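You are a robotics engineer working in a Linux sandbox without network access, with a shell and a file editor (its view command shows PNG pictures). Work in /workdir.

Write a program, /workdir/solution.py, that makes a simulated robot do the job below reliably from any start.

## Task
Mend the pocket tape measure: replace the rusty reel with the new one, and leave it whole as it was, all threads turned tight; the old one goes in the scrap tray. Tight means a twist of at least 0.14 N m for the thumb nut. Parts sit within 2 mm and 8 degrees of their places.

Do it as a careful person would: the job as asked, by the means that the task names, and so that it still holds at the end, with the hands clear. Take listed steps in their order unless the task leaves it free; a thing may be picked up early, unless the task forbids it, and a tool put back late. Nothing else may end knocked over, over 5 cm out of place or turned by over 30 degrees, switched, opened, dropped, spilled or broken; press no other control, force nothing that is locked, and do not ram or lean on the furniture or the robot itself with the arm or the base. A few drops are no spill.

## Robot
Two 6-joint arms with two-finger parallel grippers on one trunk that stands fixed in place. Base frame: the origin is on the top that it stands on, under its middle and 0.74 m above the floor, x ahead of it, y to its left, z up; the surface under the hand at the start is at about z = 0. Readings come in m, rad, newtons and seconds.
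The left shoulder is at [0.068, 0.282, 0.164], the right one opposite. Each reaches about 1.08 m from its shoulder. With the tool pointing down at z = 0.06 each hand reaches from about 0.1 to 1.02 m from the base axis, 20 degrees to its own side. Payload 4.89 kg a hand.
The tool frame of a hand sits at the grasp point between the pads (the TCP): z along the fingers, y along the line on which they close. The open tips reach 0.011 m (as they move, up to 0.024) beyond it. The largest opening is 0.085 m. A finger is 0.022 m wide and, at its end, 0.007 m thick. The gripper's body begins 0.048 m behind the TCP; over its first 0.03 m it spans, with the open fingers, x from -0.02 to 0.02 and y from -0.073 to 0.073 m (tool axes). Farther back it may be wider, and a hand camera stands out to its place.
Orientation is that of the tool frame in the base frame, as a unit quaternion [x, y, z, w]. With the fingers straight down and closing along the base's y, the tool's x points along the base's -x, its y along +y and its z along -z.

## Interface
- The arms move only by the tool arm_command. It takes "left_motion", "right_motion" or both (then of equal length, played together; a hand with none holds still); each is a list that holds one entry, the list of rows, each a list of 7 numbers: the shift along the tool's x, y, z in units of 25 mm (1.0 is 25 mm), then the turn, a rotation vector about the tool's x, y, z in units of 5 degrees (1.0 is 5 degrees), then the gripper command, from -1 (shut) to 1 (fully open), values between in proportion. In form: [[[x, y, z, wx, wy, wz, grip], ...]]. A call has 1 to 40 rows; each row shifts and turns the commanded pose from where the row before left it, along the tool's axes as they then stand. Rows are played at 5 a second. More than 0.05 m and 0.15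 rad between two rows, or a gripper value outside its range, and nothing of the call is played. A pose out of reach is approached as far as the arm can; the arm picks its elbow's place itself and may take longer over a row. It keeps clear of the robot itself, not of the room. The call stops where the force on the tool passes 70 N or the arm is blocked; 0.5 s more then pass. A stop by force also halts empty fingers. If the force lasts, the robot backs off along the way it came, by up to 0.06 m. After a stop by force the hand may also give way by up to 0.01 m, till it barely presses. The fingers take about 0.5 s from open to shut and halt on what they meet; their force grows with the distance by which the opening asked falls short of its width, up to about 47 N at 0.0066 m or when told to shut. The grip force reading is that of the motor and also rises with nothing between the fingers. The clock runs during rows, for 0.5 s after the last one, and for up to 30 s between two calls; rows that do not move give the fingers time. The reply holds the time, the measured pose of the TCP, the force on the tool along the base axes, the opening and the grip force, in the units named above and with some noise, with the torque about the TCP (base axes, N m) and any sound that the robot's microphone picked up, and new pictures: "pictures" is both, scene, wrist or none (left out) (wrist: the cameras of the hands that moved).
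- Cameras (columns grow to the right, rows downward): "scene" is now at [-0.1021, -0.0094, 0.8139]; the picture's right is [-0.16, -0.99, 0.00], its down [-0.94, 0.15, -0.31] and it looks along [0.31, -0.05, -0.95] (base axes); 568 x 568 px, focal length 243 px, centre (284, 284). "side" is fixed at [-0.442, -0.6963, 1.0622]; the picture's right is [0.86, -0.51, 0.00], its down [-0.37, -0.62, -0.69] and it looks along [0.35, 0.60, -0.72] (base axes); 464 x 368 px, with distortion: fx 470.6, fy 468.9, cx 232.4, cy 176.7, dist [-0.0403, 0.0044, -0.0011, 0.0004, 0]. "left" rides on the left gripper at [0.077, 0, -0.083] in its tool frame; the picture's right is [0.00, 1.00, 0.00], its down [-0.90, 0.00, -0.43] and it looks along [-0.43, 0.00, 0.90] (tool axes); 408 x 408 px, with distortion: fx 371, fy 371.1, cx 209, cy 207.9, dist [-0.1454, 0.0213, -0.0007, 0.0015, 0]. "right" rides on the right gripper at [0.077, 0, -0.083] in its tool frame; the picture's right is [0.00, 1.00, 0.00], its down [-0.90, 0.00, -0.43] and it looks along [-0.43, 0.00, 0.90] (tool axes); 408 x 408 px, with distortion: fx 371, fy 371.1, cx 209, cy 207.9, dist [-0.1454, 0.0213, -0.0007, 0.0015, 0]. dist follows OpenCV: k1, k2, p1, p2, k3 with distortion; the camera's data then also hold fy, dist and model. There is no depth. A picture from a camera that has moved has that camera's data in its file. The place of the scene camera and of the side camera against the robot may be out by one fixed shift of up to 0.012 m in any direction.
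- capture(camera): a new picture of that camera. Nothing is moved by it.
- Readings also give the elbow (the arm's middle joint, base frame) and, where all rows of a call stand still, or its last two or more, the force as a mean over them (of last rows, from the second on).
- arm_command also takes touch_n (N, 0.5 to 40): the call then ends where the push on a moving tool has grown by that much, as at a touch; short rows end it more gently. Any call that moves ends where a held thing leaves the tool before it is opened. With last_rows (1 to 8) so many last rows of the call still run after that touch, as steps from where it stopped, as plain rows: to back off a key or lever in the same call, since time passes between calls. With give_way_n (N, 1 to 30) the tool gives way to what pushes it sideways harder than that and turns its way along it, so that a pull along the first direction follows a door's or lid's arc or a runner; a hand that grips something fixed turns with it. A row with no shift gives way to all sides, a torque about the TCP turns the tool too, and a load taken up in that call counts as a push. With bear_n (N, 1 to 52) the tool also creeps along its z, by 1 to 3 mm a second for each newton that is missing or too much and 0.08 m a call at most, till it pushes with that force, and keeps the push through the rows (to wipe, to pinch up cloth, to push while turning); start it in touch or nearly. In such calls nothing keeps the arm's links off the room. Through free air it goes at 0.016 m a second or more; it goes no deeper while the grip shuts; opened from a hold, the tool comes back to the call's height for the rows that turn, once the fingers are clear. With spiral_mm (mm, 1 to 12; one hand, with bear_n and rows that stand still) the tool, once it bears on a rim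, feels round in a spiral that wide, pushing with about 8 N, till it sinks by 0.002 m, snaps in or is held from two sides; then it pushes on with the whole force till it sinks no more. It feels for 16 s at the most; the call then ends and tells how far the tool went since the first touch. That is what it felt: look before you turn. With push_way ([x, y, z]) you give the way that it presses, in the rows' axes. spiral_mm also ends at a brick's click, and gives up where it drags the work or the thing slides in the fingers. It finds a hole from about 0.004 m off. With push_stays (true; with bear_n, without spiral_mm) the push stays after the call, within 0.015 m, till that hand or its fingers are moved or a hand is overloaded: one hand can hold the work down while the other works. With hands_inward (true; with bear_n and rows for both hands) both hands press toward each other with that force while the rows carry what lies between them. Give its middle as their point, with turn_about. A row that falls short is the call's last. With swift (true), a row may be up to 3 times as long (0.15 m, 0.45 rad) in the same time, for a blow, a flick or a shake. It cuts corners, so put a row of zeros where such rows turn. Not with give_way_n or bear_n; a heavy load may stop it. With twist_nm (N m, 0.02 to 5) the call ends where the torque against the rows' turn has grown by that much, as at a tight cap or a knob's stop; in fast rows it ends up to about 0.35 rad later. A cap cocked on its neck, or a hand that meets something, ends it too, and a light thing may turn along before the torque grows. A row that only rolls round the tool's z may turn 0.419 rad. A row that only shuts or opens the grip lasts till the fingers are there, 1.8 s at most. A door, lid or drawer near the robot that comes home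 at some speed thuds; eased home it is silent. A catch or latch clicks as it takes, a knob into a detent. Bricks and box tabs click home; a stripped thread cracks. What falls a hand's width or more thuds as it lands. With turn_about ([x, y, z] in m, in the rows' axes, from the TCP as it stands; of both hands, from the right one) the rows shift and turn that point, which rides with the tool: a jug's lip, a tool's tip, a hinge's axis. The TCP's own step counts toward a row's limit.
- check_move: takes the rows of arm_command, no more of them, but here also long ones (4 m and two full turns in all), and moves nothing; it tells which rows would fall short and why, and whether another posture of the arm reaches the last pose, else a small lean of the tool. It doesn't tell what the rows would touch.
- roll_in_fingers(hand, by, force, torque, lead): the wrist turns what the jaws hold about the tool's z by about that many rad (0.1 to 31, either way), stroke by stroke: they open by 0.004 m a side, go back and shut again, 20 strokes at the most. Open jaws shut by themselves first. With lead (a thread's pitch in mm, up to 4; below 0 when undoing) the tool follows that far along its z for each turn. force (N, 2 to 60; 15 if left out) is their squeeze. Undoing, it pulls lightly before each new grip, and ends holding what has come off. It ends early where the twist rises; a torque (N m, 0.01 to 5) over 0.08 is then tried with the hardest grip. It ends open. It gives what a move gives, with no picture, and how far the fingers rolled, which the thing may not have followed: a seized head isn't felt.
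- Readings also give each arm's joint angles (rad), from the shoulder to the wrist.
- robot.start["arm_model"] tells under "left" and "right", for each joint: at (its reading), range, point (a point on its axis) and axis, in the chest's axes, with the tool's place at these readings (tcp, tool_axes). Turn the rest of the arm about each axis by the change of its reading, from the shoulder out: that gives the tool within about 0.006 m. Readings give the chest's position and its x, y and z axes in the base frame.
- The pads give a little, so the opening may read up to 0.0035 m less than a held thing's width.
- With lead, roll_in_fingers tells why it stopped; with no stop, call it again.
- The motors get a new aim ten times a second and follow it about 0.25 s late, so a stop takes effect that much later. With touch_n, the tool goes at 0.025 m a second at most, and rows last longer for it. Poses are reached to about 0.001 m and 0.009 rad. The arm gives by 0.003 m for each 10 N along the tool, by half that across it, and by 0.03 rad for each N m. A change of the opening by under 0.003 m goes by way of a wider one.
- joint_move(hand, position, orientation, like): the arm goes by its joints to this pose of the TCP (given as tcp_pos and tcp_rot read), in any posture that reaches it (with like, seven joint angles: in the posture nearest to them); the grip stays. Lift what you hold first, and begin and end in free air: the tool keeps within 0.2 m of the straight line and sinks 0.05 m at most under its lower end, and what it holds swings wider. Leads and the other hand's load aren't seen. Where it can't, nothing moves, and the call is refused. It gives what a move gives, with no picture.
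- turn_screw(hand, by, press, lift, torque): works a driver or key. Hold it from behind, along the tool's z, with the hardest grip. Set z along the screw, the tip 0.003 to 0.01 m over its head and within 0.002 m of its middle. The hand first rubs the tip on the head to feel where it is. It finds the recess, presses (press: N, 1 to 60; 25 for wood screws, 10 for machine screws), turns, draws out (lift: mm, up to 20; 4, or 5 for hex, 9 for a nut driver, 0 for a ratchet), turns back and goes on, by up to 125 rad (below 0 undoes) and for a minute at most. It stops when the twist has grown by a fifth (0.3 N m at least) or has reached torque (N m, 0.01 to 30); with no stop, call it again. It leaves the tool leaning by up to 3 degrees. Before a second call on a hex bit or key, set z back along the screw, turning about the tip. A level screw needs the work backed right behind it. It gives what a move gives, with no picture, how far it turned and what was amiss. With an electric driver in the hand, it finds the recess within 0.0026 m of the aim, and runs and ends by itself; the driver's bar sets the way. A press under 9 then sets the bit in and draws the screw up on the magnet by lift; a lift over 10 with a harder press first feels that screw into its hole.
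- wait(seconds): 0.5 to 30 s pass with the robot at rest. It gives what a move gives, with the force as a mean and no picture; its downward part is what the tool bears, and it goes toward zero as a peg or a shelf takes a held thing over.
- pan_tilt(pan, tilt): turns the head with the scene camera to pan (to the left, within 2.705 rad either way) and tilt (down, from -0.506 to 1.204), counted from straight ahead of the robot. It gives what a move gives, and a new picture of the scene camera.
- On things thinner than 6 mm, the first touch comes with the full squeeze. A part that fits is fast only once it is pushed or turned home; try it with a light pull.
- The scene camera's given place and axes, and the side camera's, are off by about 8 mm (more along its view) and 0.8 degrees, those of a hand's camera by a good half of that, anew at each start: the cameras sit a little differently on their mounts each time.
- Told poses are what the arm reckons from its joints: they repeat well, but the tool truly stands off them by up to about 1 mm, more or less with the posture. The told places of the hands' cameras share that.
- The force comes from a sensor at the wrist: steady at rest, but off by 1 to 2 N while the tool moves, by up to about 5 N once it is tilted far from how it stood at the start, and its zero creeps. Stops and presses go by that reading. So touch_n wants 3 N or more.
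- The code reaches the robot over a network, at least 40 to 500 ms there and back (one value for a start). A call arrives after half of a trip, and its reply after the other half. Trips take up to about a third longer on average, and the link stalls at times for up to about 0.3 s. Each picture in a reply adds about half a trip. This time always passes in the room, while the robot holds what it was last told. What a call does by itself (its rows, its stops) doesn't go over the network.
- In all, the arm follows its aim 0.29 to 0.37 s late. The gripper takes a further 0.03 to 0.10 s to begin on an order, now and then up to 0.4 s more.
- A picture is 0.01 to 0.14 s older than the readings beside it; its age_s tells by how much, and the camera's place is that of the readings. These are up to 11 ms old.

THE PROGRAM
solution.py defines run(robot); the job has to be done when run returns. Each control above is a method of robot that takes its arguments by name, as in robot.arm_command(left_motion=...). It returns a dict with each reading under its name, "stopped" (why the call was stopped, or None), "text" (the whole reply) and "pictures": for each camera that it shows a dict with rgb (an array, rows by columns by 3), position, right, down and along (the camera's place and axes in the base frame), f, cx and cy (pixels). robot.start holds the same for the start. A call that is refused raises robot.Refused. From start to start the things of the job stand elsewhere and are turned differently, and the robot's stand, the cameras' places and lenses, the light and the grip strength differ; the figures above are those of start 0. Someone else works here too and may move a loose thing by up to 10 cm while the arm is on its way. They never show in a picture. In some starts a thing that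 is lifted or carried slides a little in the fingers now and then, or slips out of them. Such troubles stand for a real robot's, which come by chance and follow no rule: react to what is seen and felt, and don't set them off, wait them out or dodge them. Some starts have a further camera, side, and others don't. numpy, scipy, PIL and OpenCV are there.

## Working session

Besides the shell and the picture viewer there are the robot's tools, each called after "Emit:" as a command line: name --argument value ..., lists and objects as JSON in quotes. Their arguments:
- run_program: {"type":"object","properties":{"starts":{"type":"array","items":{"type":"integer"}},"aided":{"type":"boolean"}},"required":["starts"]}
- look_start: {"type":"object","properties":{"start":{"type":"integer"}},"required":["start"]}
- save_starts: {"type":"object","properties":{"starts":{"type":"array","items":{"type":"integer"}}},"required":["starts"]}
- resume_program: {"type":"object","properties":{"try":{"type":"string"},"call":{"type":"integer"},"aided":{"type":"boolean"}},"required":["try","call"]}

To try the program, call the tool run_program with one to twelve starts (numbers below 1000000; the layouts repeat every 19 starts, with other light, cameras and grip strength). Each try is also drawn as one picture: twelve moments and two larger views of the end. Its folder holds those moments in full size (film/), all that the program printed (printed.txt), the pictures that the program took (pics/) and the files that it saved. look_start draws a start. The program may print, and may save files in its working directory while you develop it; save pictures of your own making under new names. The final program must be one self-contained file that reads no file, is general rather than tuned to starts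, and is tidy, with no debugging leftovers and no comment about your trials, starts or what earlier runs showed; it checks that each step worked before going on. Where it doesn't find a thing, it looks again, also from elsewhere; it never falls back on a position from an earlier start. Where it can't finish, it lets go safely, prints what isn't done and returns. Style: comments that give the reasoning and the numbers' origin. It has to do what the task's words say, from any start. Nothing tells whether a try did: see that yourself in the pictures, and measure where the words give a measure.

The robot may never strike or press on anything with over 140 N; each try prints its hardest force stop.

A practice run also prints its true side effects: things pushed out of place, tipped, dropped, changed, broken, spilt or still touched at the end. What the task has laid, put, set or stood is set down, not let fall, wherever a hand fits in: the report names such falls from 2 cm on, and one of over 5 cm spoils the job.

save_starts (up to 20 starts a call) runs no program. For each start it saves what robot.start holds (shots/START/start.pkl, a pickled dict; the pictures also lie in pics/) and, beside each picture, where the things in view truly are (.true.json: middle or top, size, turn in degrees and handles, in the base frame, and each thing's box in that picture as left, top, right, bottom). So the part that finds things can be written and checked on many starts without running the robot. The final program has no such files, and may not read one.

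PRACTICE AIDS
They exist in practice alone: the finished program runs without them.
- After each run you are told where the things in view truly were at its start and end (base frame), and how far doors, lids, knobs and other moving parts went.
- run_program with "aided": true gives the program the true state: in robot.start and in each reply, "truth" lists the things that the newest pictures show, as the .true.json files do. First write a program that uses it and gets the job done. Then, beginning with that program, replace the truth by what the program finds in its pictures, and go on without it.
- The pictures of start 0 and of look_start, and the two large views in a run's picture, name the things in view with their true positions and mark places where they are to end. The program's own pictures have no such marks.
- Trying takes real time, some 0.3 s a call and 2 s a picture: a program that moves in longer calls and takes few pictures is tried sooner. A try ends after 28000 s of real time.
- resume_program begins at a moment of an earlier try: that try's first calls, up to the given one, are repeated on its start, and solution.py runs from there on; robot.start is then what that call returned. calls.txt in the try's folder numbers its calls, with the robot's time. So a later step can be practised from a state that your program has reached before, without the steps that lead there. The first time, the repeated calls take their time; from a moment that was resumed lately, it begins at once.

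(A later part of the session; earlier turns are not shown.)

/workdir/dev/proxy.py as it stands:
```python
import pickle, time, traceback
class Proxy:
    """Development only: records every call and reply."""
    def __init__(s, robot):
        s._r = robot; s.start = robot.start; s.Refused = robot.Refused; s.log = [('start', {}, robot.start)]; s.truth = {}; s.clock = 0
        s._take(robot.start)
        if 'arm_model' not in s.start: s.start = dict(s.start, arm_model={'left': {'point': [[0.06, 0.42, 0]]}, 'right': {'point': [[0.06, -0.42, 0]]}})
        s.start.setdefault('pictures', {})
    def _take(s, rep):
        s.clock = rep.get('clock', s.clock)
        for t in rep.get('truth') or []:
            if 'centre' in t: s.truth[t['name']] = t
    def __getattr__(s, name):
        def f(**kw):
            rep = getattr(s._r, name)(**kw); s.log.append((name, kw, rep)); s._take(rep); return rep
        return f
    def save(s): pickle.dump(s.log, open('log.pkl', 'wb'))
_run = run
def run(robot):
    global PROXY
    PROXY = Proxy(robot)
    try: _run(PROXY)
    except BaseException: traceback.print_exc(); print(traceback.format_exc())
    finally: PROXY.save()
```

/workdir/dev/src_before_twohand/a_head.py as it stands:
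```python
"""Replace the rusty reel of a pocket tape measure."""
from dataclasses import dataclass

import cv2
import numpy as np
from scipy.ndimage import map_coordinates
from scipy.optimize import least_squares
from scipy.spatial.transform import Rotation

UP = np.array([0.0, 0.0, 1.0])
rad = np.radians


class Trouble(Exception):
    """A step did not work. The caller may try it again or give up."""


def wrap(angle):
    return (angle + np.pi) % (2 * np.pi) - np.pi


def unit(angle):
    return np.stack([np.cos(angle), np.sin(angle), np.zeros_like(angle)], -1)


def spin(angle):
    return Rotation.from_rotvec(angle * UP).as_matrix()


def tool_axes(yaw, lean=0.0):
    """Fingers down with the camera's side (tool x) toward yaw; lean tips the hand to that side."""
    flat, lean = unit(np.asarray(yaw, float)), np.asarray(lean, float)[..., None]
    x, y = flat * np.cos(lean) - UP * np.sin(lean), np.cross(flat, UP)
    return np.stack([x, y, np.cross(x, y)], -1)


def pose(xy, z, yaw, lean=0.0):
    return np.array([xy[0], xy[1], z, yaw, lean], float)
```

```bash
cd /workdir && echo ------42; grep -n -A12 "DROP new" runs/028_start42/trace.txt | cut -c1-170 | head -40; echo ------46; cat runs/028_start46/trace.txt | cut -c1-170 | head -70; echo -----47; grep -A28 "did not meet its seat" runs/028_start47/trace.txt | cut -c1-170
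```

```text
------42
45:[470 #245] DROP new reel case 18 w0.0
46-Trouble: the left hand lost its load
47-[470 #245] make safe [195.5  43.1  72.7] [-0.2 -0.8 -1.5] w0.0 None
48-[485 #255] ROUND MISS new reel NEW_REEL (195.2 42.3 39.8 y-6.7) tilt 0 0.87 true [0.229, 0.065, 0.018] -17.0 90
49-[499 #263] ROUND MISS new reel NEW_REEL (195.2 42.3 39.8 y-6.7) tilt 0 0.87 true [0.229, 0.065, 0.018] -17.0 90
50-[525 #276] use right
51-Trouble: the new reel was not found
52-[580 #298] ROUND MISS new reel NEW_REEL (195.2 42.3 39.8 y-6.7) tilt 0 0.87 true [0.229, 0.065, 0.018] -17.0 90
53-[594 #306] ROUND MISS new reel NEW_REEL (195.2 42.3 39.8 y-6.7) tilt 0 0.87 true [0.229, 0.065, 0.018] -17.0 90
54-[621 #319] use left
55-Trouble: the new reel was not found
56-[676 #341] ROUND MISS new reel NEW_REEL (195.2 42.3 39.8 y-6.7) tilt 0 0.87 true [0.229, 0.065, 0.018] -17.0 90
57-[690 #349] ROUND MISS new reel NEW_REEL (195.2 42.3 39.8 y-6.7) tilt 0 0.87 true [0.229, 0.065, 0.018] -17.0 90
------46
[19 #11] leaflet (428.5 -52.0 0.0 y-90.0) err(2.5 1.0 0.0 y-1.0) [' err(3.8 -3.4 -4', ' err(3.7 -0.8 0.', ' err(1.0 2.7 0.0']
[39 #23] calib right 0.096 [  1.7   1.    1.6  -7.    4.7 -15.5] 0.98
[41 #25] see tape measure CLOSED_CASE (250.8 78.0 0.0 y-90.6) 1.00  err(-0.2 -0.3 0.0 y1.4)
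[48 #29] nut top 60.3
   strokes 266+48:-91 312+2:-138 312+2:175 314+0:129 313+1:84 314+0:38 314+0:-8 314+0:-53
[183 #105] take thumb nut w18.4  (0.5 0.2 -29.2 y-53.4) 0.82  err(-0.0 0.5 0.0 y60.0)
[189 #110] DROP thumb nut case 21 w0.0
Trouble: the right hand lost its load
[189 #110] make safe [240.3 101.   69.3] [ 0.1 -0.4 -0.1] w0.0 None
[192 #114] see tape measure CLOSED_CASE (251.2 83.4 0.0 y-34.3) 0.87  err(0.2 0.6 0.0 y1.7)
[205 #122] round thumb nut FALLEN_NUT (242.2 97.2 24.6 y0.0) tilt 1 0.74 true [0.242, 0.097, 0.031] -94.0 0
[205 #122] askew way (array([241.5,  97.4,  53.1]), array([315. ,  -1.2,   0.7])) free 0.55
[224 #129] held True (1.2 0.0 -30.0 y45.0) 0.65 fit  err(-0.3 0.1 -0.6 y94.0) tilt1
[230 #132] let go thumb nut (244.5 184.8 -0.4 y0.0) F [0.1 0.4 0.6] case 0.87  err(0.2 0.6 0.0 y1.7)
[234 #136] see tape measure CLOSED_CASE (251.1 82.8 0.0 y-35.1) 0.99  err(0.1 0.0 0.0 y0.9)
[241 #140] take cover w57.1  (0.7 -0.5 -24.4 y30.3) 0.98  err(-0.5 -0.2 0.0 y-0.0)
[247 #143] DROP cover case 25 w0.0
Trouble: the right hand lost its load
[247 #143] make safe [250.4 107.3  64.5] [ 0.2 -0.3  0.3] w0.0 None
[262 #153] round cover COVER (245.3 96.6 13.7 y-22.7) tilt 29 0.97 true [0.245, 0.099, 0.021] -20.0 29
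[262 #153] askew way (array([240.3, 107.1,  34.7]), array([286.1, -28.5,   4.7])) free 0.81
[283 #160] held False (-0.3 -0.2 -25.2 y51.2) 0.86 fit  err(-0.6 -0.9 0.8 y0.7)
[288 #163] let go cover (275.2 260.4 4.0 y-24.1) F [0.1 0.2 0.7] case 0.99  err(-1.8 1.1 0.0 y-0.1)
[292 #167] see tape measure RUSTY_IN_CASE (252.7 81.8 0.0 y-33.7) 0.89  err(-0.2 0.0 0.0 y1.3)
[295 #169] tray (132.1 12.9 0.0 y0.0)  err(0.1 2.9 0.0 y-92.0)
[297 #171] see tape measure RUSTY_IN_CASE (253.1 81.7 0.0 y-34.2) 0.88  err(0.2 -0.1 0.0 y0.8)
[304 #175] take rusty reel w44.9  (0.9 -0.4 -34.5 y49.7) 0.98  err(-0.1 -1.0 0.0 y-0.5)
[310 #178] DROP rusty reel case 14 w0.0
Trouble: the right hand lost its load
[310 #178] make safe [245.2  70.6  75.1] [-0.1 -0.6  0.3] w0.0 None
[325 #187] round rusty reel RUSTY_REEL (221.7 58.2 7.1 y-24.6) tilt 21 1.00 true [0.226, 0.05, 0.017] -24.0 22
[325 #187] askew way (array([212.2,  45.8,  38.8]), array([251.8,  18.7,   8.5])) free 0.64
[348 #194] held False (-2.2 -0.1 -38.1 y83.6) 0.00 fit  err(-17.6 -112.7 48.7 y21.0) tilt90
[349 #196] held False (-2.2 -0.1 -38.1 y83.6) 0.00 fit  err(-77.2 -141.6 49.4 y20.4) tilt90
[352 #198] held False (-2.2 -0.1 -38.1 y83.6) 0.00 fit  err(-151.5 -142.6 49.3 y20.7) tilt90
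[354 #200] held False (-2.2 -0.1 -38.1 y83.6) 0.00 fit  err(-32.7 -187.3 48.6 y20.8) tilt90
[357 #202] held False (-2.2 -0.1 -38.1 y83.6) 0.00 fit  err(-215.8 -162.7 48.9 y5.3) tilt90
[362 #204] held False (-2.2 -0.1 -38.1 y83.6) 0.00 fit  err(10.2 -252.2 48.4 y5.5) tilt90
Trouble: no free spot for the rusty reel
[362 #204] make safe [ 269.5 -193.7   77.5] [ 0.3 -0.5 -0.7] w3.1 None
Trouble: no free spot for the rusty reel
[363 #205] make safe [ 269.3 -193.6   78. ] [ 0.   0.1 -1.5] w3.1 None
Trouble: no free spot for the rusty reel
[363 #205] make safe [ 269.3 -193.6   78. ] [ 0.   0.1 -1.5] w3.1 None
Trouble: no free spot for the rusty reel
[363 #205] make safe [ 269.3 -193.6   78. ] [ 0.   0.1 -1.5] w3.1 None
Trouble: no free spot for the rusty reel
[363 #205] make safe [ 269.3 -193.6   78. ] [ 0.   0.1 -1.5] w3.1 None
Trouble: no free spot for the rusty reel
[363 #205] make safe [ 269.3 -193.6   78. ] [ 0.   0.1 -1.5] w3.1 None
Trouble: no free spot for the rusty reel
[363 #205] make safe [ 269.3 -193.6   78. ] [ 0.   0.1 -1.5] w3.1 None
[375 #206] let go rusty reel (270.4 -191.1 15.8 y-36.5) F [ 0.2 -0.4  0.9] case 0.88  err(-28.9 -7.2 0.0 y7.8)
Not done: the rusty reel is not in the scrap tray; the new reel is not in; the tape measure is not screwed shut; the nut is not tight; the tape measure may not lie as it 
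-----47
Trouble: the thumb nut did not meet its seat
[676 #375] make safe [186.8  -2.5  55. ] [-1.   0.3  1. ] w18.5 None
[679 #378] held True (-0.1 -0.1 -28.1 y-105.1) 0.82 fit  err(0.3 1.3 -0.1 y8.0) tilt180
[685 #381] let go thumb nut (185.8 110.4 0.1 y-0.0) F [-0.9  0.   1.2] case 0.99  err(-0.3 0.8 0.0 y-0.1)
[689 #385] see tape measure CLOSED_CASE (186.3 -3.0 0.0 y-87.6) 1.00  err(-0.6 0.7 0.0 y-0.6)
[702 #393] round thumb nut FALLEN_NUT (185.7 109.7 -1.3 y0.0) tilt 1 0.81 true [0.186, 0.11, 0.006] -8.0 180
[702 #393] askew way (array([182.9,  99.3,  28.7]), array([255. ,  26.7,  -0. ])) free 1.00
[721 #400] held False (20.7 -0.2 -27.8 y105.0) 0.23 fit  err(-1.2 -2.4 1.5 y12.6) tilt106
[728 #403] let go thumb nut (184.5 110.2 0.1 y0.2) F [-0.1 -0.3  3.2] case 1.00  err(-0.6 0.7 0.0 y-0.6)
[735 #409] see tape measure CLOSED_CASE (186.3 -3.0 0.0 y-87.4) 1.00  err(-0.7 0.7 0.0 y-0.4)
[750 #417] round thumb nut NUT_ON_SIDE (186.9 114.1 0.0 y71.6) tilt 0 0.27 true [0.188, 0.114, 0.009] -17.0 90
[750 #417] askew way (array([186.9, 114.1,  30. ]), array([251.6,   0. ,  -0. ])) free 1.00
[775 #424] held False (15.3 -0.2 -23.2 y-180.0) 0.00 fit  err(-0.4 0.7 2.1 y107.7) tilt43
[782 #427] let go thumb nut (185.5 109.6 1.0 y75.0) F [-0.5 -0.8  3.2] case 1.00  err(-0.7 0.7 0.0 y-0.4)
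[789 #433] see tape measure CLOSED_CASE (186.5 -2.9 0.0 y-87.4) 1.00  err(-0.5 0.8 0.0 y-0.4)
[804 #441] round thumb nut FALLEN_NUT (187.2 115.3 -1.3 y0.0) tilt 0 0.80 true [0.187, 0.115, 0.006] -38.0 0
[808 #443] see tape measure CLOSED_CASE (186.5 -3.0 0.0 y-87.5) 1.00  err(-0.5 0.7 0.0 y-0.5)
[810 #445] see thumb nut NUT (187.4 116.0 0.0 y0.0) 0.88  err(0.4 1.0 0.0 y38.0)
[816 #449] take thumb nut w19.6  (-0.1 0.2 -28.7 y-104.8) 0.89  err(-0.4 1.0 0.0 y39.0)
[821 #452] held True (-0.5 -0.1 -28.7 y-104.8) 0.83 fit  err(0.3 0.8 0.6 y39.2) tilt1
[826 #455] seated after 2 calls, gap 0.6
[826 #455] let go thumb nut (186.5 -2.7 31.6 y0.2) F [-0.6  0.   1.1] case 0.95  err(-0.3 0.7 0.0 y-0.1)
[829 #459] see tape measure CLOSED_CASE (186.8 -2.8 0.0 y-87.6) 1.00  err(-0.2 0.9 0.0 y-0.6)
   strokes 313+1:105 314+0:151 315+0:-164 314+0:-118 314+0:-73 314+0:-26 285+29:48 2+312:47
[975 #536] nut top 60.3
[975 #536] make safe [186.5  -1.9  75.1] [-1.2 -0.5  0.1] w0.0 None
[978 #539] see tape measure CLOSED_CASE (186.9 -1.2 0.0 y-74.1) 0.98  err(0.3 0.5 0.0 y-0.1)
[978 #539] stance right toward 60 bank 50 room 35
[992 #547] see tape measure CLOSED_CASE (187.5 -0.6 0.0 y102.8) 1.00  err(0.2 0.7 0.0 y-0.2)
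```

```bash
cd /workdir; wc -l src/*.py; cat build.sh; cat src/a_head.py
```

```text
   47 src/a_head.py
  374 src/b_arm.py
  432 src/c_vision.py
 1016 src/d_job.py
 1869 total
#!/bin/bash
# ./build.sh [dev]: join the sources into solution.py
cd /workdir
cat src/a_head.py src/b_arm.py src/c_vision.py src/d_job.py > solution.py
[ "$1" = dev ] && cat dev/trace.py dev/proxy.py >> solution.py
python3 -c "import ast;ast.parse(open('solution.py').read());exec(open('solution.py').read())"
"""Replace the rusty reel of a pocket tape measure."""
from dataclasses import dataclass
from itertools import product

import cv2
import numpy as np
from scipy.ndimage import map_coordinates
from scipy.optimize import least_squares
from scipy.spatial.transform import Rotation

UP = np.array([0.0, 0.0, 1.0])
rad = np.radians


class Trouble(Exception):
    """A step did not work. The caller may try it again or give up."""


def wrap(angle):
    return (angle + np.pi) % (2 * np.pi) - np.pi


def unit(angle):
    return np.stack([np.cos(angle), np.sin(angle), np.zeros_like(angle)], -1)


def spin(angle):
    return Rotation.from_rotvec(angle * UP).as_matrix()


def pose(xy, z, yaw, lean=0.0, bank=0.0):
    """A state of a hand: its TCP, and fingers down with the camera's side (tool x) toward yaw.

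    lean tips the hand to the camera's side, bank to that of a finger (tool y). The yaw is not wrapped,
    so that it also tells on which side of its range the last joint stands.
    """
    return np.array([xy[0], xy[1], z, yaw, lean, bank], float)


def tool_axes(states):
    return Rotation.from_euler("ZYX", states[..., 3:] + [0, 0, np.pi]).as_matrix()


def raised(states, by):
    return states + [0, 0, by, 0, 0, 0]
```

```bash
cd /workdir; cat src/b_arm.py
```

```text
# --------------------------------------------------------------------------------------
# The arms.
# --------------------------------------------------------------------------------------

# Link lengths and offsets, read from robot.start["arm_model"].
SHOULDER_Z, UPPER_ARM, FOREARM = 0.164, 0.425, 0.392
UPPER_OFFSET, WRIST_OFFSET, WRIST_1, WRIST_2, WRIST_TO_TCP = 0.138, 0.134, 0.127, 0.1, 0.242
PAN_LIMIT, ROLL_LIMIT, ELBOW_LIMITS = 2.32, 2.92, (0.3, 2.8)     # a little inside the joints' ranges
NEAREST_WRIST = 0.22                            # nearer to its base the first joint has to race
FULL_OPENING, FINGER_WIDTH, FINGER_THICKNESS = 0.085, 0.022, 0.007
GIVE = 0.0003                                   # m for each N along the tool

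# The camera mast as capsules (end, end, radius with a margin), measured in the scene pictures:
# the leaning pole, the round foot and the two long edges of the plate between them.
MAST = [((0, 0, 0.11), (-0.12, 0, 0.8), 0.026), ((0, 0, 0), (0, 0, 0.02), 0.056),
        ((0.058, 0.013, 0.1), (-0.1, 0.013, 0.1), 0.014),
        ((0.058, -0.013, 0.1), (-0.1, -0.013, 0.1), 0.014)]
# check_move refuses poses that bring links closer than about these distances, or into this capsule.
OWN_MARGIN, OTHER_MARGIN = 0.031, 0.023
BEHIND_MAST = ((-0.047, 0, 0.28), (-0.155, 0, 0.8), 0.048)
# The leaflet leans back from its foot: half its width, half its depth and its height.
LEAFLET = np.array([0.21, 0.0965, 0.265])
LEAFLET_MARGIN = 0.02
TRAVEL_Z = 0.34                                 # fingertips pass over the leaflet
FAR_X = 0.42                                    # a wrist stays well short of the wall
HOVER_Z = 0.075                                 # fingertips pass over everything else


def tip_reach(width):
    """How far the fingertips stand out beyond the TCP: they advance on an arc as they shut."""
    return 0.0247 - 0.0137 * (width / FULL_OPENING) ** 2.4


def segment_distance(points, a, b):
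    along = b - a
    t = ((points - a) * along).sum(-1) / ((along * along).sum(-1) + 1e-12)
    return np.linalg.norm(points - a - np.clip(t, 0, 1)[..., None] * along, axis=-1)


def leaflet_distance(points, pose):
    """Distance from the wedge that the leaflet fills. Its y axis points away from its face."""
    x, y, z = np.moveaxis((points - [pose[0], pose[1], 0]) @ spin(pose[2]), -1, 0)
    half_width, half_depth, height = LEAFLET
    slope = np.arctan2(height, 2 * half_depth - 0.01)
    face = z * np.cos(slope) - (y + half_depth) * np.sin(slope)
    return np.max([face, abs(x) - half_width, y - half_depth, z - height], 0)


class Hand:
    """One arm: where it is, what it may touch, and how it gets somewhere."""

    def __init__(self, robot, name, readings):
        self.robot, self.name, self.readings = robot, name, readings
        self.side = 1 if name == "left" else -1
        self.base = np.array(robot.start["arm_model"][name]["point"][0][:2])
        self.other = None
        self.fixtures = MAST + [BEHIND_MAST]
        self.leaflet = None
        self.camera_fix = np.zeros(6)   # how the camera truly sits on its mount
        self.calibration = 0.0          # what that knowledge is worth
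        self.load = 0.0                 # radius of what is carried
        self.opening = self.width       # the opening last asked for
        self.aim, self.aim_axes = self.position, self.axes

    # ---- readings
    def reading(self, key):
        return np.array(self.readings[f"{self.name}_{key}"], float)

    @property
    def position(self):
        return self.reading("tcp_pos")

    @property
    def axes(self):
        return Rotation.from_quat(self.reading("tcp_rot")).as_matrix()

    @property
    def width(self):
        return float(self.reading("width"))

    @property
    def push(self):
        return self.reading("wrist_force")[2]

    def unwrapped_yaw(self, axes):
        joints = self.reading("joint angles")
        near = np.pi + self.side * (joints[6] - joints[0])
        return near + wrap(np.arctan2(axes[1, 0], axes[0, 0]) - near)

    @property
    def state(self):
        """The commanded state."""
        x, y, z = self.aim_axes[2]
        return pose(self.aim, self.aim[2], self.unwrapped_yaw(self.aim_axes), -np.arcsin(x), np.arctan2(-y, -z))

    def at_height(self, z):
        return pose(self.aim, z, *self.state[3:])

    # ---- geometry
    def pan(self, wrist_xy):
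        reach = np.asarray(wrist_xy)[..., :2] - self.base
        sideways = np.arcsin(np.minimum(WRIST_OFFSET / np.linalg.norm(reach, axis=-1), 1))
        return np.arctan2(reach[..., 1], reach[..., 0]) + self.side * sideways

    def yaws(self, xy, step=rad(5)):
        """All yaws that the last joint allows above xy."""
        return self.pan(xy) + np.pi + np.arange(-ROLL_LIMIT + 0.03, ROLL_LIMIT, step)

    def in_range(self, yaws, wrist_xy):
        """These yaws, shifted by whole turns to where the last joint is nearest to its middle."""
        middle = self.pan(wrist_xy) + np.pi
        return middle + wrap(yaws - middle)

    def links(self, states, width):
        """The arm as capsules (end, end, radius) in the elbow-up posture, and its room within joint limits."""
        tcp, axes = states[:, :3], tool_axes(states)
        wrist3 = tcp - WRIST_TO_TCP * axes[..., 2]
        pan = self.pan(wrist3)
        out = unit(pan)
        inward = self.side * np.cross(out, UP)
        fifth_axis = self.side * np.cross(inward, axes[..., 2])
        wrist2 = wrist3 - WRIST_2 * fifth_axis / np.linalg.norm(fifth_axis, axis=1)[:, None]
        upright_roll = states[:, 3] - np.pi - pan
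        roll = np.arctan2(-(fifth_axis * axes[..., 1]).sum(1), -(fifth_axis * axes[..., 0]).sum(1))
        roll = upright_roll + wrap(roll - upright_roll)
        wrist1 = wrist2 - WRIST_1 * inward
        shoulder = np.r_[self.base, SHOULDER_Z] + 0 * tcp
        ahead, above = ((wrist1 - shoulder) * out).sum(1), wrist1[:, 2] - SHOULDER_Z
        cosine = (ahead ** 2 + above ** 2 - UPPER_ARM ** 2 - FOREARM ** 2) / (2 * UPPER_ARM * FOREARM)
        bend = np.arccos(np.clip(cosine, -1, 1))
        lift = np.arctan2(ahead, above) - np.arctan2(FOREARM * np.sin(bend), UPPER_ARM + FOREARM * np.cos(bend))
        elbow = shoulder + UPPER_ARM * (np.sin(lift)[:, None] * out + np.cos(lift)[:, None] * UP)

        def tool(*point):
            return tcp + axes @ np.array(point)

        pad, knuckle = width / 2 + 0.005, 0.037 + width / 7
        capsules = [
            (shoulder - SHOULDER_Z * UP, shoulder - 0.12 * UP, 0.076),
            (shoulder - 0.1 * UP, shoulder + 0.02 * UP, 0.06),
            (shoulder + 0.04 * inward, shoulder + 0.158 * inward, 0.06),
            (shoulder + UPPER_OFFSET * inward, elbow + UPPER_OFFSET * inward, 0.052),
            (elbow + 0.02 * inward, elbow + 0.15 * inward, 0.057),
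            (elbow, wrist1, 0.04),
            (wrist1 - 0.02 * inward, wrist2, 0.042),
            (1.2 * wrist2 - 0.2 * wrist3, wrist3, 0.042),
            (tool(0, 0, -0.262), tool(0, 0, -0.115), 0.04),
            (tool(0, -0.03, -0.095), tool(0, 0.03, -0.095), 0.028),
            (tool(0, -knuckle, -0.064), tool(0, knuckle, -0.064), 0.022),
            (tool(0.04, 0, -0.12), tool(0.082, 0, -0.095), 0.022),
            (tool(0, pad, 0.01), tool(0, knuckle, -0.055), 0.013),
            (tool(0, -pad, 0.01), tool(0, -knuckle, -0.055), 0.013)]
        if self.load:
            capsules.append((tool(0, 0, 0.024), tool(0, 0, 0.024), self.load))
        # Joint limits count as 0.2 m for each radian.
        angles = [PAN_LIMIT - abs(pan), ROLL_LIMIT - abs(roll), bend - ELBOW_LIMITS[0], ELBOW_LIMITS[1] - bend]
        radius = np.linalg.norm(wrist3[:, :2] - self.base, axis=1)
        return capsules, np.minimum(0.2 * np.min(angles, 0), radius - NEAREST_WRIST)

    def clearance(self, states, width=None, other_states=None, meeting=False):
        """Room to spare (m, margins deducted) at each state; below zero it must not be used.

        Where the hands are meeting on purpose, the other gripper does not count.
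        """
        states = np.atleast_2d(states)
        capsules, joint_room = self.links(states, self.width if width is None else width)
        centres, radii = [], []
        for a, b, r in capsules[2:]:
            count = int(np.linalg.norm(b[0] - a[0]) / max(0.9 * r, 0.015)) + 2
            centres.append(a[:, None] + np.linspace(0, 1, count)[:, None] * (b - a)[:, None])
            radii.append(np.full(count, r))
        first_wrist = sum(map(len, radii[:4]))
        centres, radii = np.concatenate(centres, 1), np.concatenate(radii)

        other, _ = self.other.links(np.atleast_2d(self.other.state if other_states is None else other_states),
                                    FULL_OPENING)
        other = [(a[:, None], b[:, None], r + OTHER_MARGIN) for a, b, r in (other[:8] if meeting else other)]
        room = [(segment_distance(centres, np.array(a), np.array(b)) - radii - r).min(1)
                for a, b, r in self.fixtures + other]
        for a, b, r in capsules[:4]:
            gap = segment_distance(centres[:, first_wrist:], a[:, None], b[:, None]) - radii[first_wrist:]
            room.append(gap.min(1) - r - OWN_MARGIN)
        if self.leaflet is not None:
            room.append((leaflet_distance(centres, self.leaflet) - radii).min(1) - LEAFLET_MARGIN)
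        # Toward the other arm the robot's own check takes the gripper's body for a wide ball.
        body = (states[:, :3] - 0.1 * tool_axes(states)[..., 2])[:, None]
        room += [segment_distance(body, a, b)[:, 0] - r - 0.064 for a, b, r in other[:5]]
        return np.min(room + [joint_room], 0)

    def column_clearance(self, states, width):
        """For each state, the least clearance on the way down to it, with the other arm parked."""
        states = np.atleast_2d(states)
        columns = np.concatenate([raised(states, above) for above in (0, 0.022, 0.045)])
        return self.clearance(columns, width, self.other.park_state()).reshape(3, -1).min(0)

    # ---- planning
    def plan(self, goal, floor):
        """Waypoints to goal that keep clear and stay above floor (two random trees, then shortcuts)."""
        start, scale = self.state, np.array([1, 1, 1, 0.1, 0.25, 0.25])
        width = max(self.width, self.opening)
        # An end that is a little too close to something must still be left or reached.
        need = min(0, *self.clearance([start, goal], width)) - 0.001

        def free(a, b):
            count = int(np.linalg.norm((b - a) * scale) / 0.012) + 2
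            return self.clearance(np.linspace(a, b, count), width).min() >= need

        if free(start, goal):
            return [goal]
        random = np.random.default_rng(0)
        trees = [[[start]], [[goal]]]           # each node is kept as its path from the root
        for turn in range(1500):
            spread = 0.05 + turn / 1000
            low, high = np.minimum(start, goal), np.maximum(start, goal)
            sample = random.uniform(low - spread / scale, high + spread / scale)
            # The room is only known to be empty over the table, short of the wall.
            sample[0] = np.clip(sample[0], min(low[0], -0.1), max(high[0], FAR_X))
            sample[1] = np.clip(sample[1], -0.95, 0.95)
            sample[2] = np.clip(sample[2], floor, max(high[2], floor + turn / 1000))
            sample[4:] = np.clip(sample[4:], low[4:], high[4:])
            joined = []
            for tree in trees:
                path = min(tree, key=lambda p: np.linalg.norm((p[-1] - sample) * scale))
                if self.clearance(sample, width)[0] >= need and free(path[-1], sample):
                    tree.append(path + [sample])
                    joined.append(path)
            if len(joined) == 2:
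                path = joined[0] + [sample] + joined[1][::-1]
                short, at = [], 0
                while at < len(path) - 1:
                    at = next(k for k in range(len(path) - 1, at, -1) if k == at + 1 or free(path[at], path[k]))
                    short.append(path[at])
                return short
        raise Trouble(f"no clear way for the {self.name} hand")

    # ---- moving
    def row(self, shift=(0, 0, 0), turn=(0, 0, 0)):
        """One row for a shift in the base frame and a turn about the tool's axes; the aim follows it."""
        row = np.r_[self.aim_axes.T @ np.array(shift, float) / 0.025, np.degrees(turn) / 5,
                    np.clip(2 * self.opening / FULL_OPENING - 1, -1, 1)]
        self.aim = self.aim + shift
        self.aim_axes = self.aim_axes @ Rotation.from_rotvec(turn).as_matrix()
        return row.tolist()

    def line(self, goal, step=0.045):
        """Rows straight to a state, within the limits of 0.05 m and 0.15 rad a row."""
        change = np.asarray(goal, float) - self.state
        count = int(max(np.linalg.norm(change[:3]) / step, np.linalg.norm(change[3:]) / 0.135)) + 1
        rows = []
        for state in np.linspace(self.state, goal, count + 1)[1:]:
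            turn = Rotation.from_matrix(self.aim_axes.T @ tool_axes(state)).as_rotvec()
            rows.append(self.row(state[:3] - self.aim, turn))
        return rows

    def roll(self, angle, step=0.41):
        """Rows that turn the upright hand about the vertical (counter-clockwise from above)."""
        count = int(abs(angle) / step) + 1
        return [self.row(turn=(0, 0, -angle / count)) for _ in range(count)]

    def wiggle(self, radius):
        """Rows that spiral out to radius and back in, swinging 1 degree for each mm out of step with that."""
        count = np.arange(37.0)
        swell = radius * np.sin(np.pi * count / count[-1])
        shifts, turns = swell[:, None] * unit(count), rad(1000 * swell) * np.sin(0.62 * count)
        return [self.row(shift, (0, 0, turn)) for shift, turn in zip(np.diff(shifts, axis=0), np.diff(turns))]

    def still(self, count=1):
        return [self.row() for _ in range(count)]

    def run(self, rows, **options):
        """Play rows, 40 to a call, and keep the aim true. Returns why it stopped, or None."""
        stopped = None
        try:
            for first in range(0, len(rows), 40):
                reply = self.robot.arm_command(**{self.name + "_motion": [rows[first:first + 40]]}, **options)
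                self.readings.update(reply)
                stopped = reply["stopped"]
                if stopped:
                    break
        except self.robot.Refused as refusal:
            stopped = f"refused: {refusal}"
        if stopped and ("touch_n" not in options or "measured one" in stopped):
            self.aim, self.aim_axes = self.position, self.axes
        elif stopped or "bear_n" in options:
            self.aim = np.r_[self.aim[:2], self.position[2] - GIVE * max(self.push, 0)]
        return stopped

    def trust_readings(self, part):
        """In free air the true aim is near the measured pose; this keeps small errors from adding up."""
        self.aim = self.aim + part * (self.position - self.aim)
        turn = Rotation.from_matrix(self.aim_axes.T @ self.axes).as_rotvec()
        self.aim_axes = self.aim_axes @ Rotation.from_rotvec(part * turn).as_matrix()

    def travel(self, goal, floor=HOVER_Z):
        """Go to a state by a clear way that stays above floor, rising to it first."""
        floor = min(floor, goal[2])
        for _ in range(3):
            rows = self.line(self.at_height(floor), 0.02) if self.state[2] < floor - 0.002 else []
            for waypoint in self.plan(goal, floor):
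                rows += self.line(waypoint, 0.025 if self.load else 0.045)
            stopped = self.run(rows + self.still())
            arrived = not stopped and np.linalg.norm(self.position - goal[:3]) < 0.004
            self.trust_readings(0.5 if arrived else 1)
            if self.load and not self.holding:
                raise Trouble(f"the {self.name} hand lost its load")
            if arrived:
                return
        raise Trouble(f"the {self.name} hand did not arrive ({stopped})")

    def rise(self, z, step=0.02):
        if self.state[2] < z:
            self.run(self.line(self.at_height(z), step))

    def feel_down(self, slow_from, lowest, force=3.0):
        """Sink until something is touched, and say whether it was.

        A stop takes 0.3 s, so from slow_from on the hand creeps, which keeps the push under 10 N.
        """
        for z, step, limit in ((slow_from, 0.005, force + 2), (lowest, 0.0012, force)):
            if self.state[2] > z + 0.0005 and self.run(self.line(self.at_height(z), step) + self.still(), touch_n=limit):
                return True
        return self.push > force

    def twist_at_rest(self, readings=1):
        """The torque about the vertical. Straight after a move it still holds what the friction lets go of."""
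        twists = []
        for _ in range(readings):
            self.readings.update(self.robot.wait(seconds=0.5))
            twists.append(self.reading("moment")[2])
        return float(np.mean(twists))

    def unload(self):
        """Take back what the arm has given, so that it does not spring down as the fingers open."""
        if self.push > 2:
            self.run(self.line(self.at_height(self.position[2]), 0.004))

    def fingers(self, opening):
        """A lone row for the grip lasts until the fingers are there."""
        self.opening = opening
        self.run(self.still())

    @property
    def holding(self):
        return self.opening == 0 and self.width > 0.002

    def park_state(self):
        """Swung out and back with the upper arm upright, which frees all the table between the arms."""
        pan = self.side * rad(130)
        xy = self.base + (0.43 * unit(pan) + WRIST_OFFSET * self.side * np.cross(unit(pan), UP))[:2]
        return pose(xy, 0.5, pan + np.pi)

    def to_gate(self):
        """To the state over the work from which the arm swings out, high above anything on the table."""
        xy = (0.28, self.side * 0.18)
        self.travel(pose(xy, TRAVEL_Z + 0.02, self.pan(xy) + np.pi),
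                    TRAVEL_Z if self.state[2] > TRAVEL_Z - 0.01 else HOVER_Z)

    def park(self):
        if self.state[2] < TRAVEL_Z - 0.01:
            self.to_gate()
        self.travel(self.park_state(), TRAVEL_Z)


def make_hands(robot):
    readings = dict(robot.start)
    left, right = Hand(robot, "left", readings), Hand(robot, "right", readings)
    left.other, right.other = right, left
    for name, picture in robot.start["pictures"].items():
        if name not in ("left", "right"):
            for hand in (left, right):
                hand.fixtures.append((picture["position"], picture["position"], 0.07))
    return left, right
```

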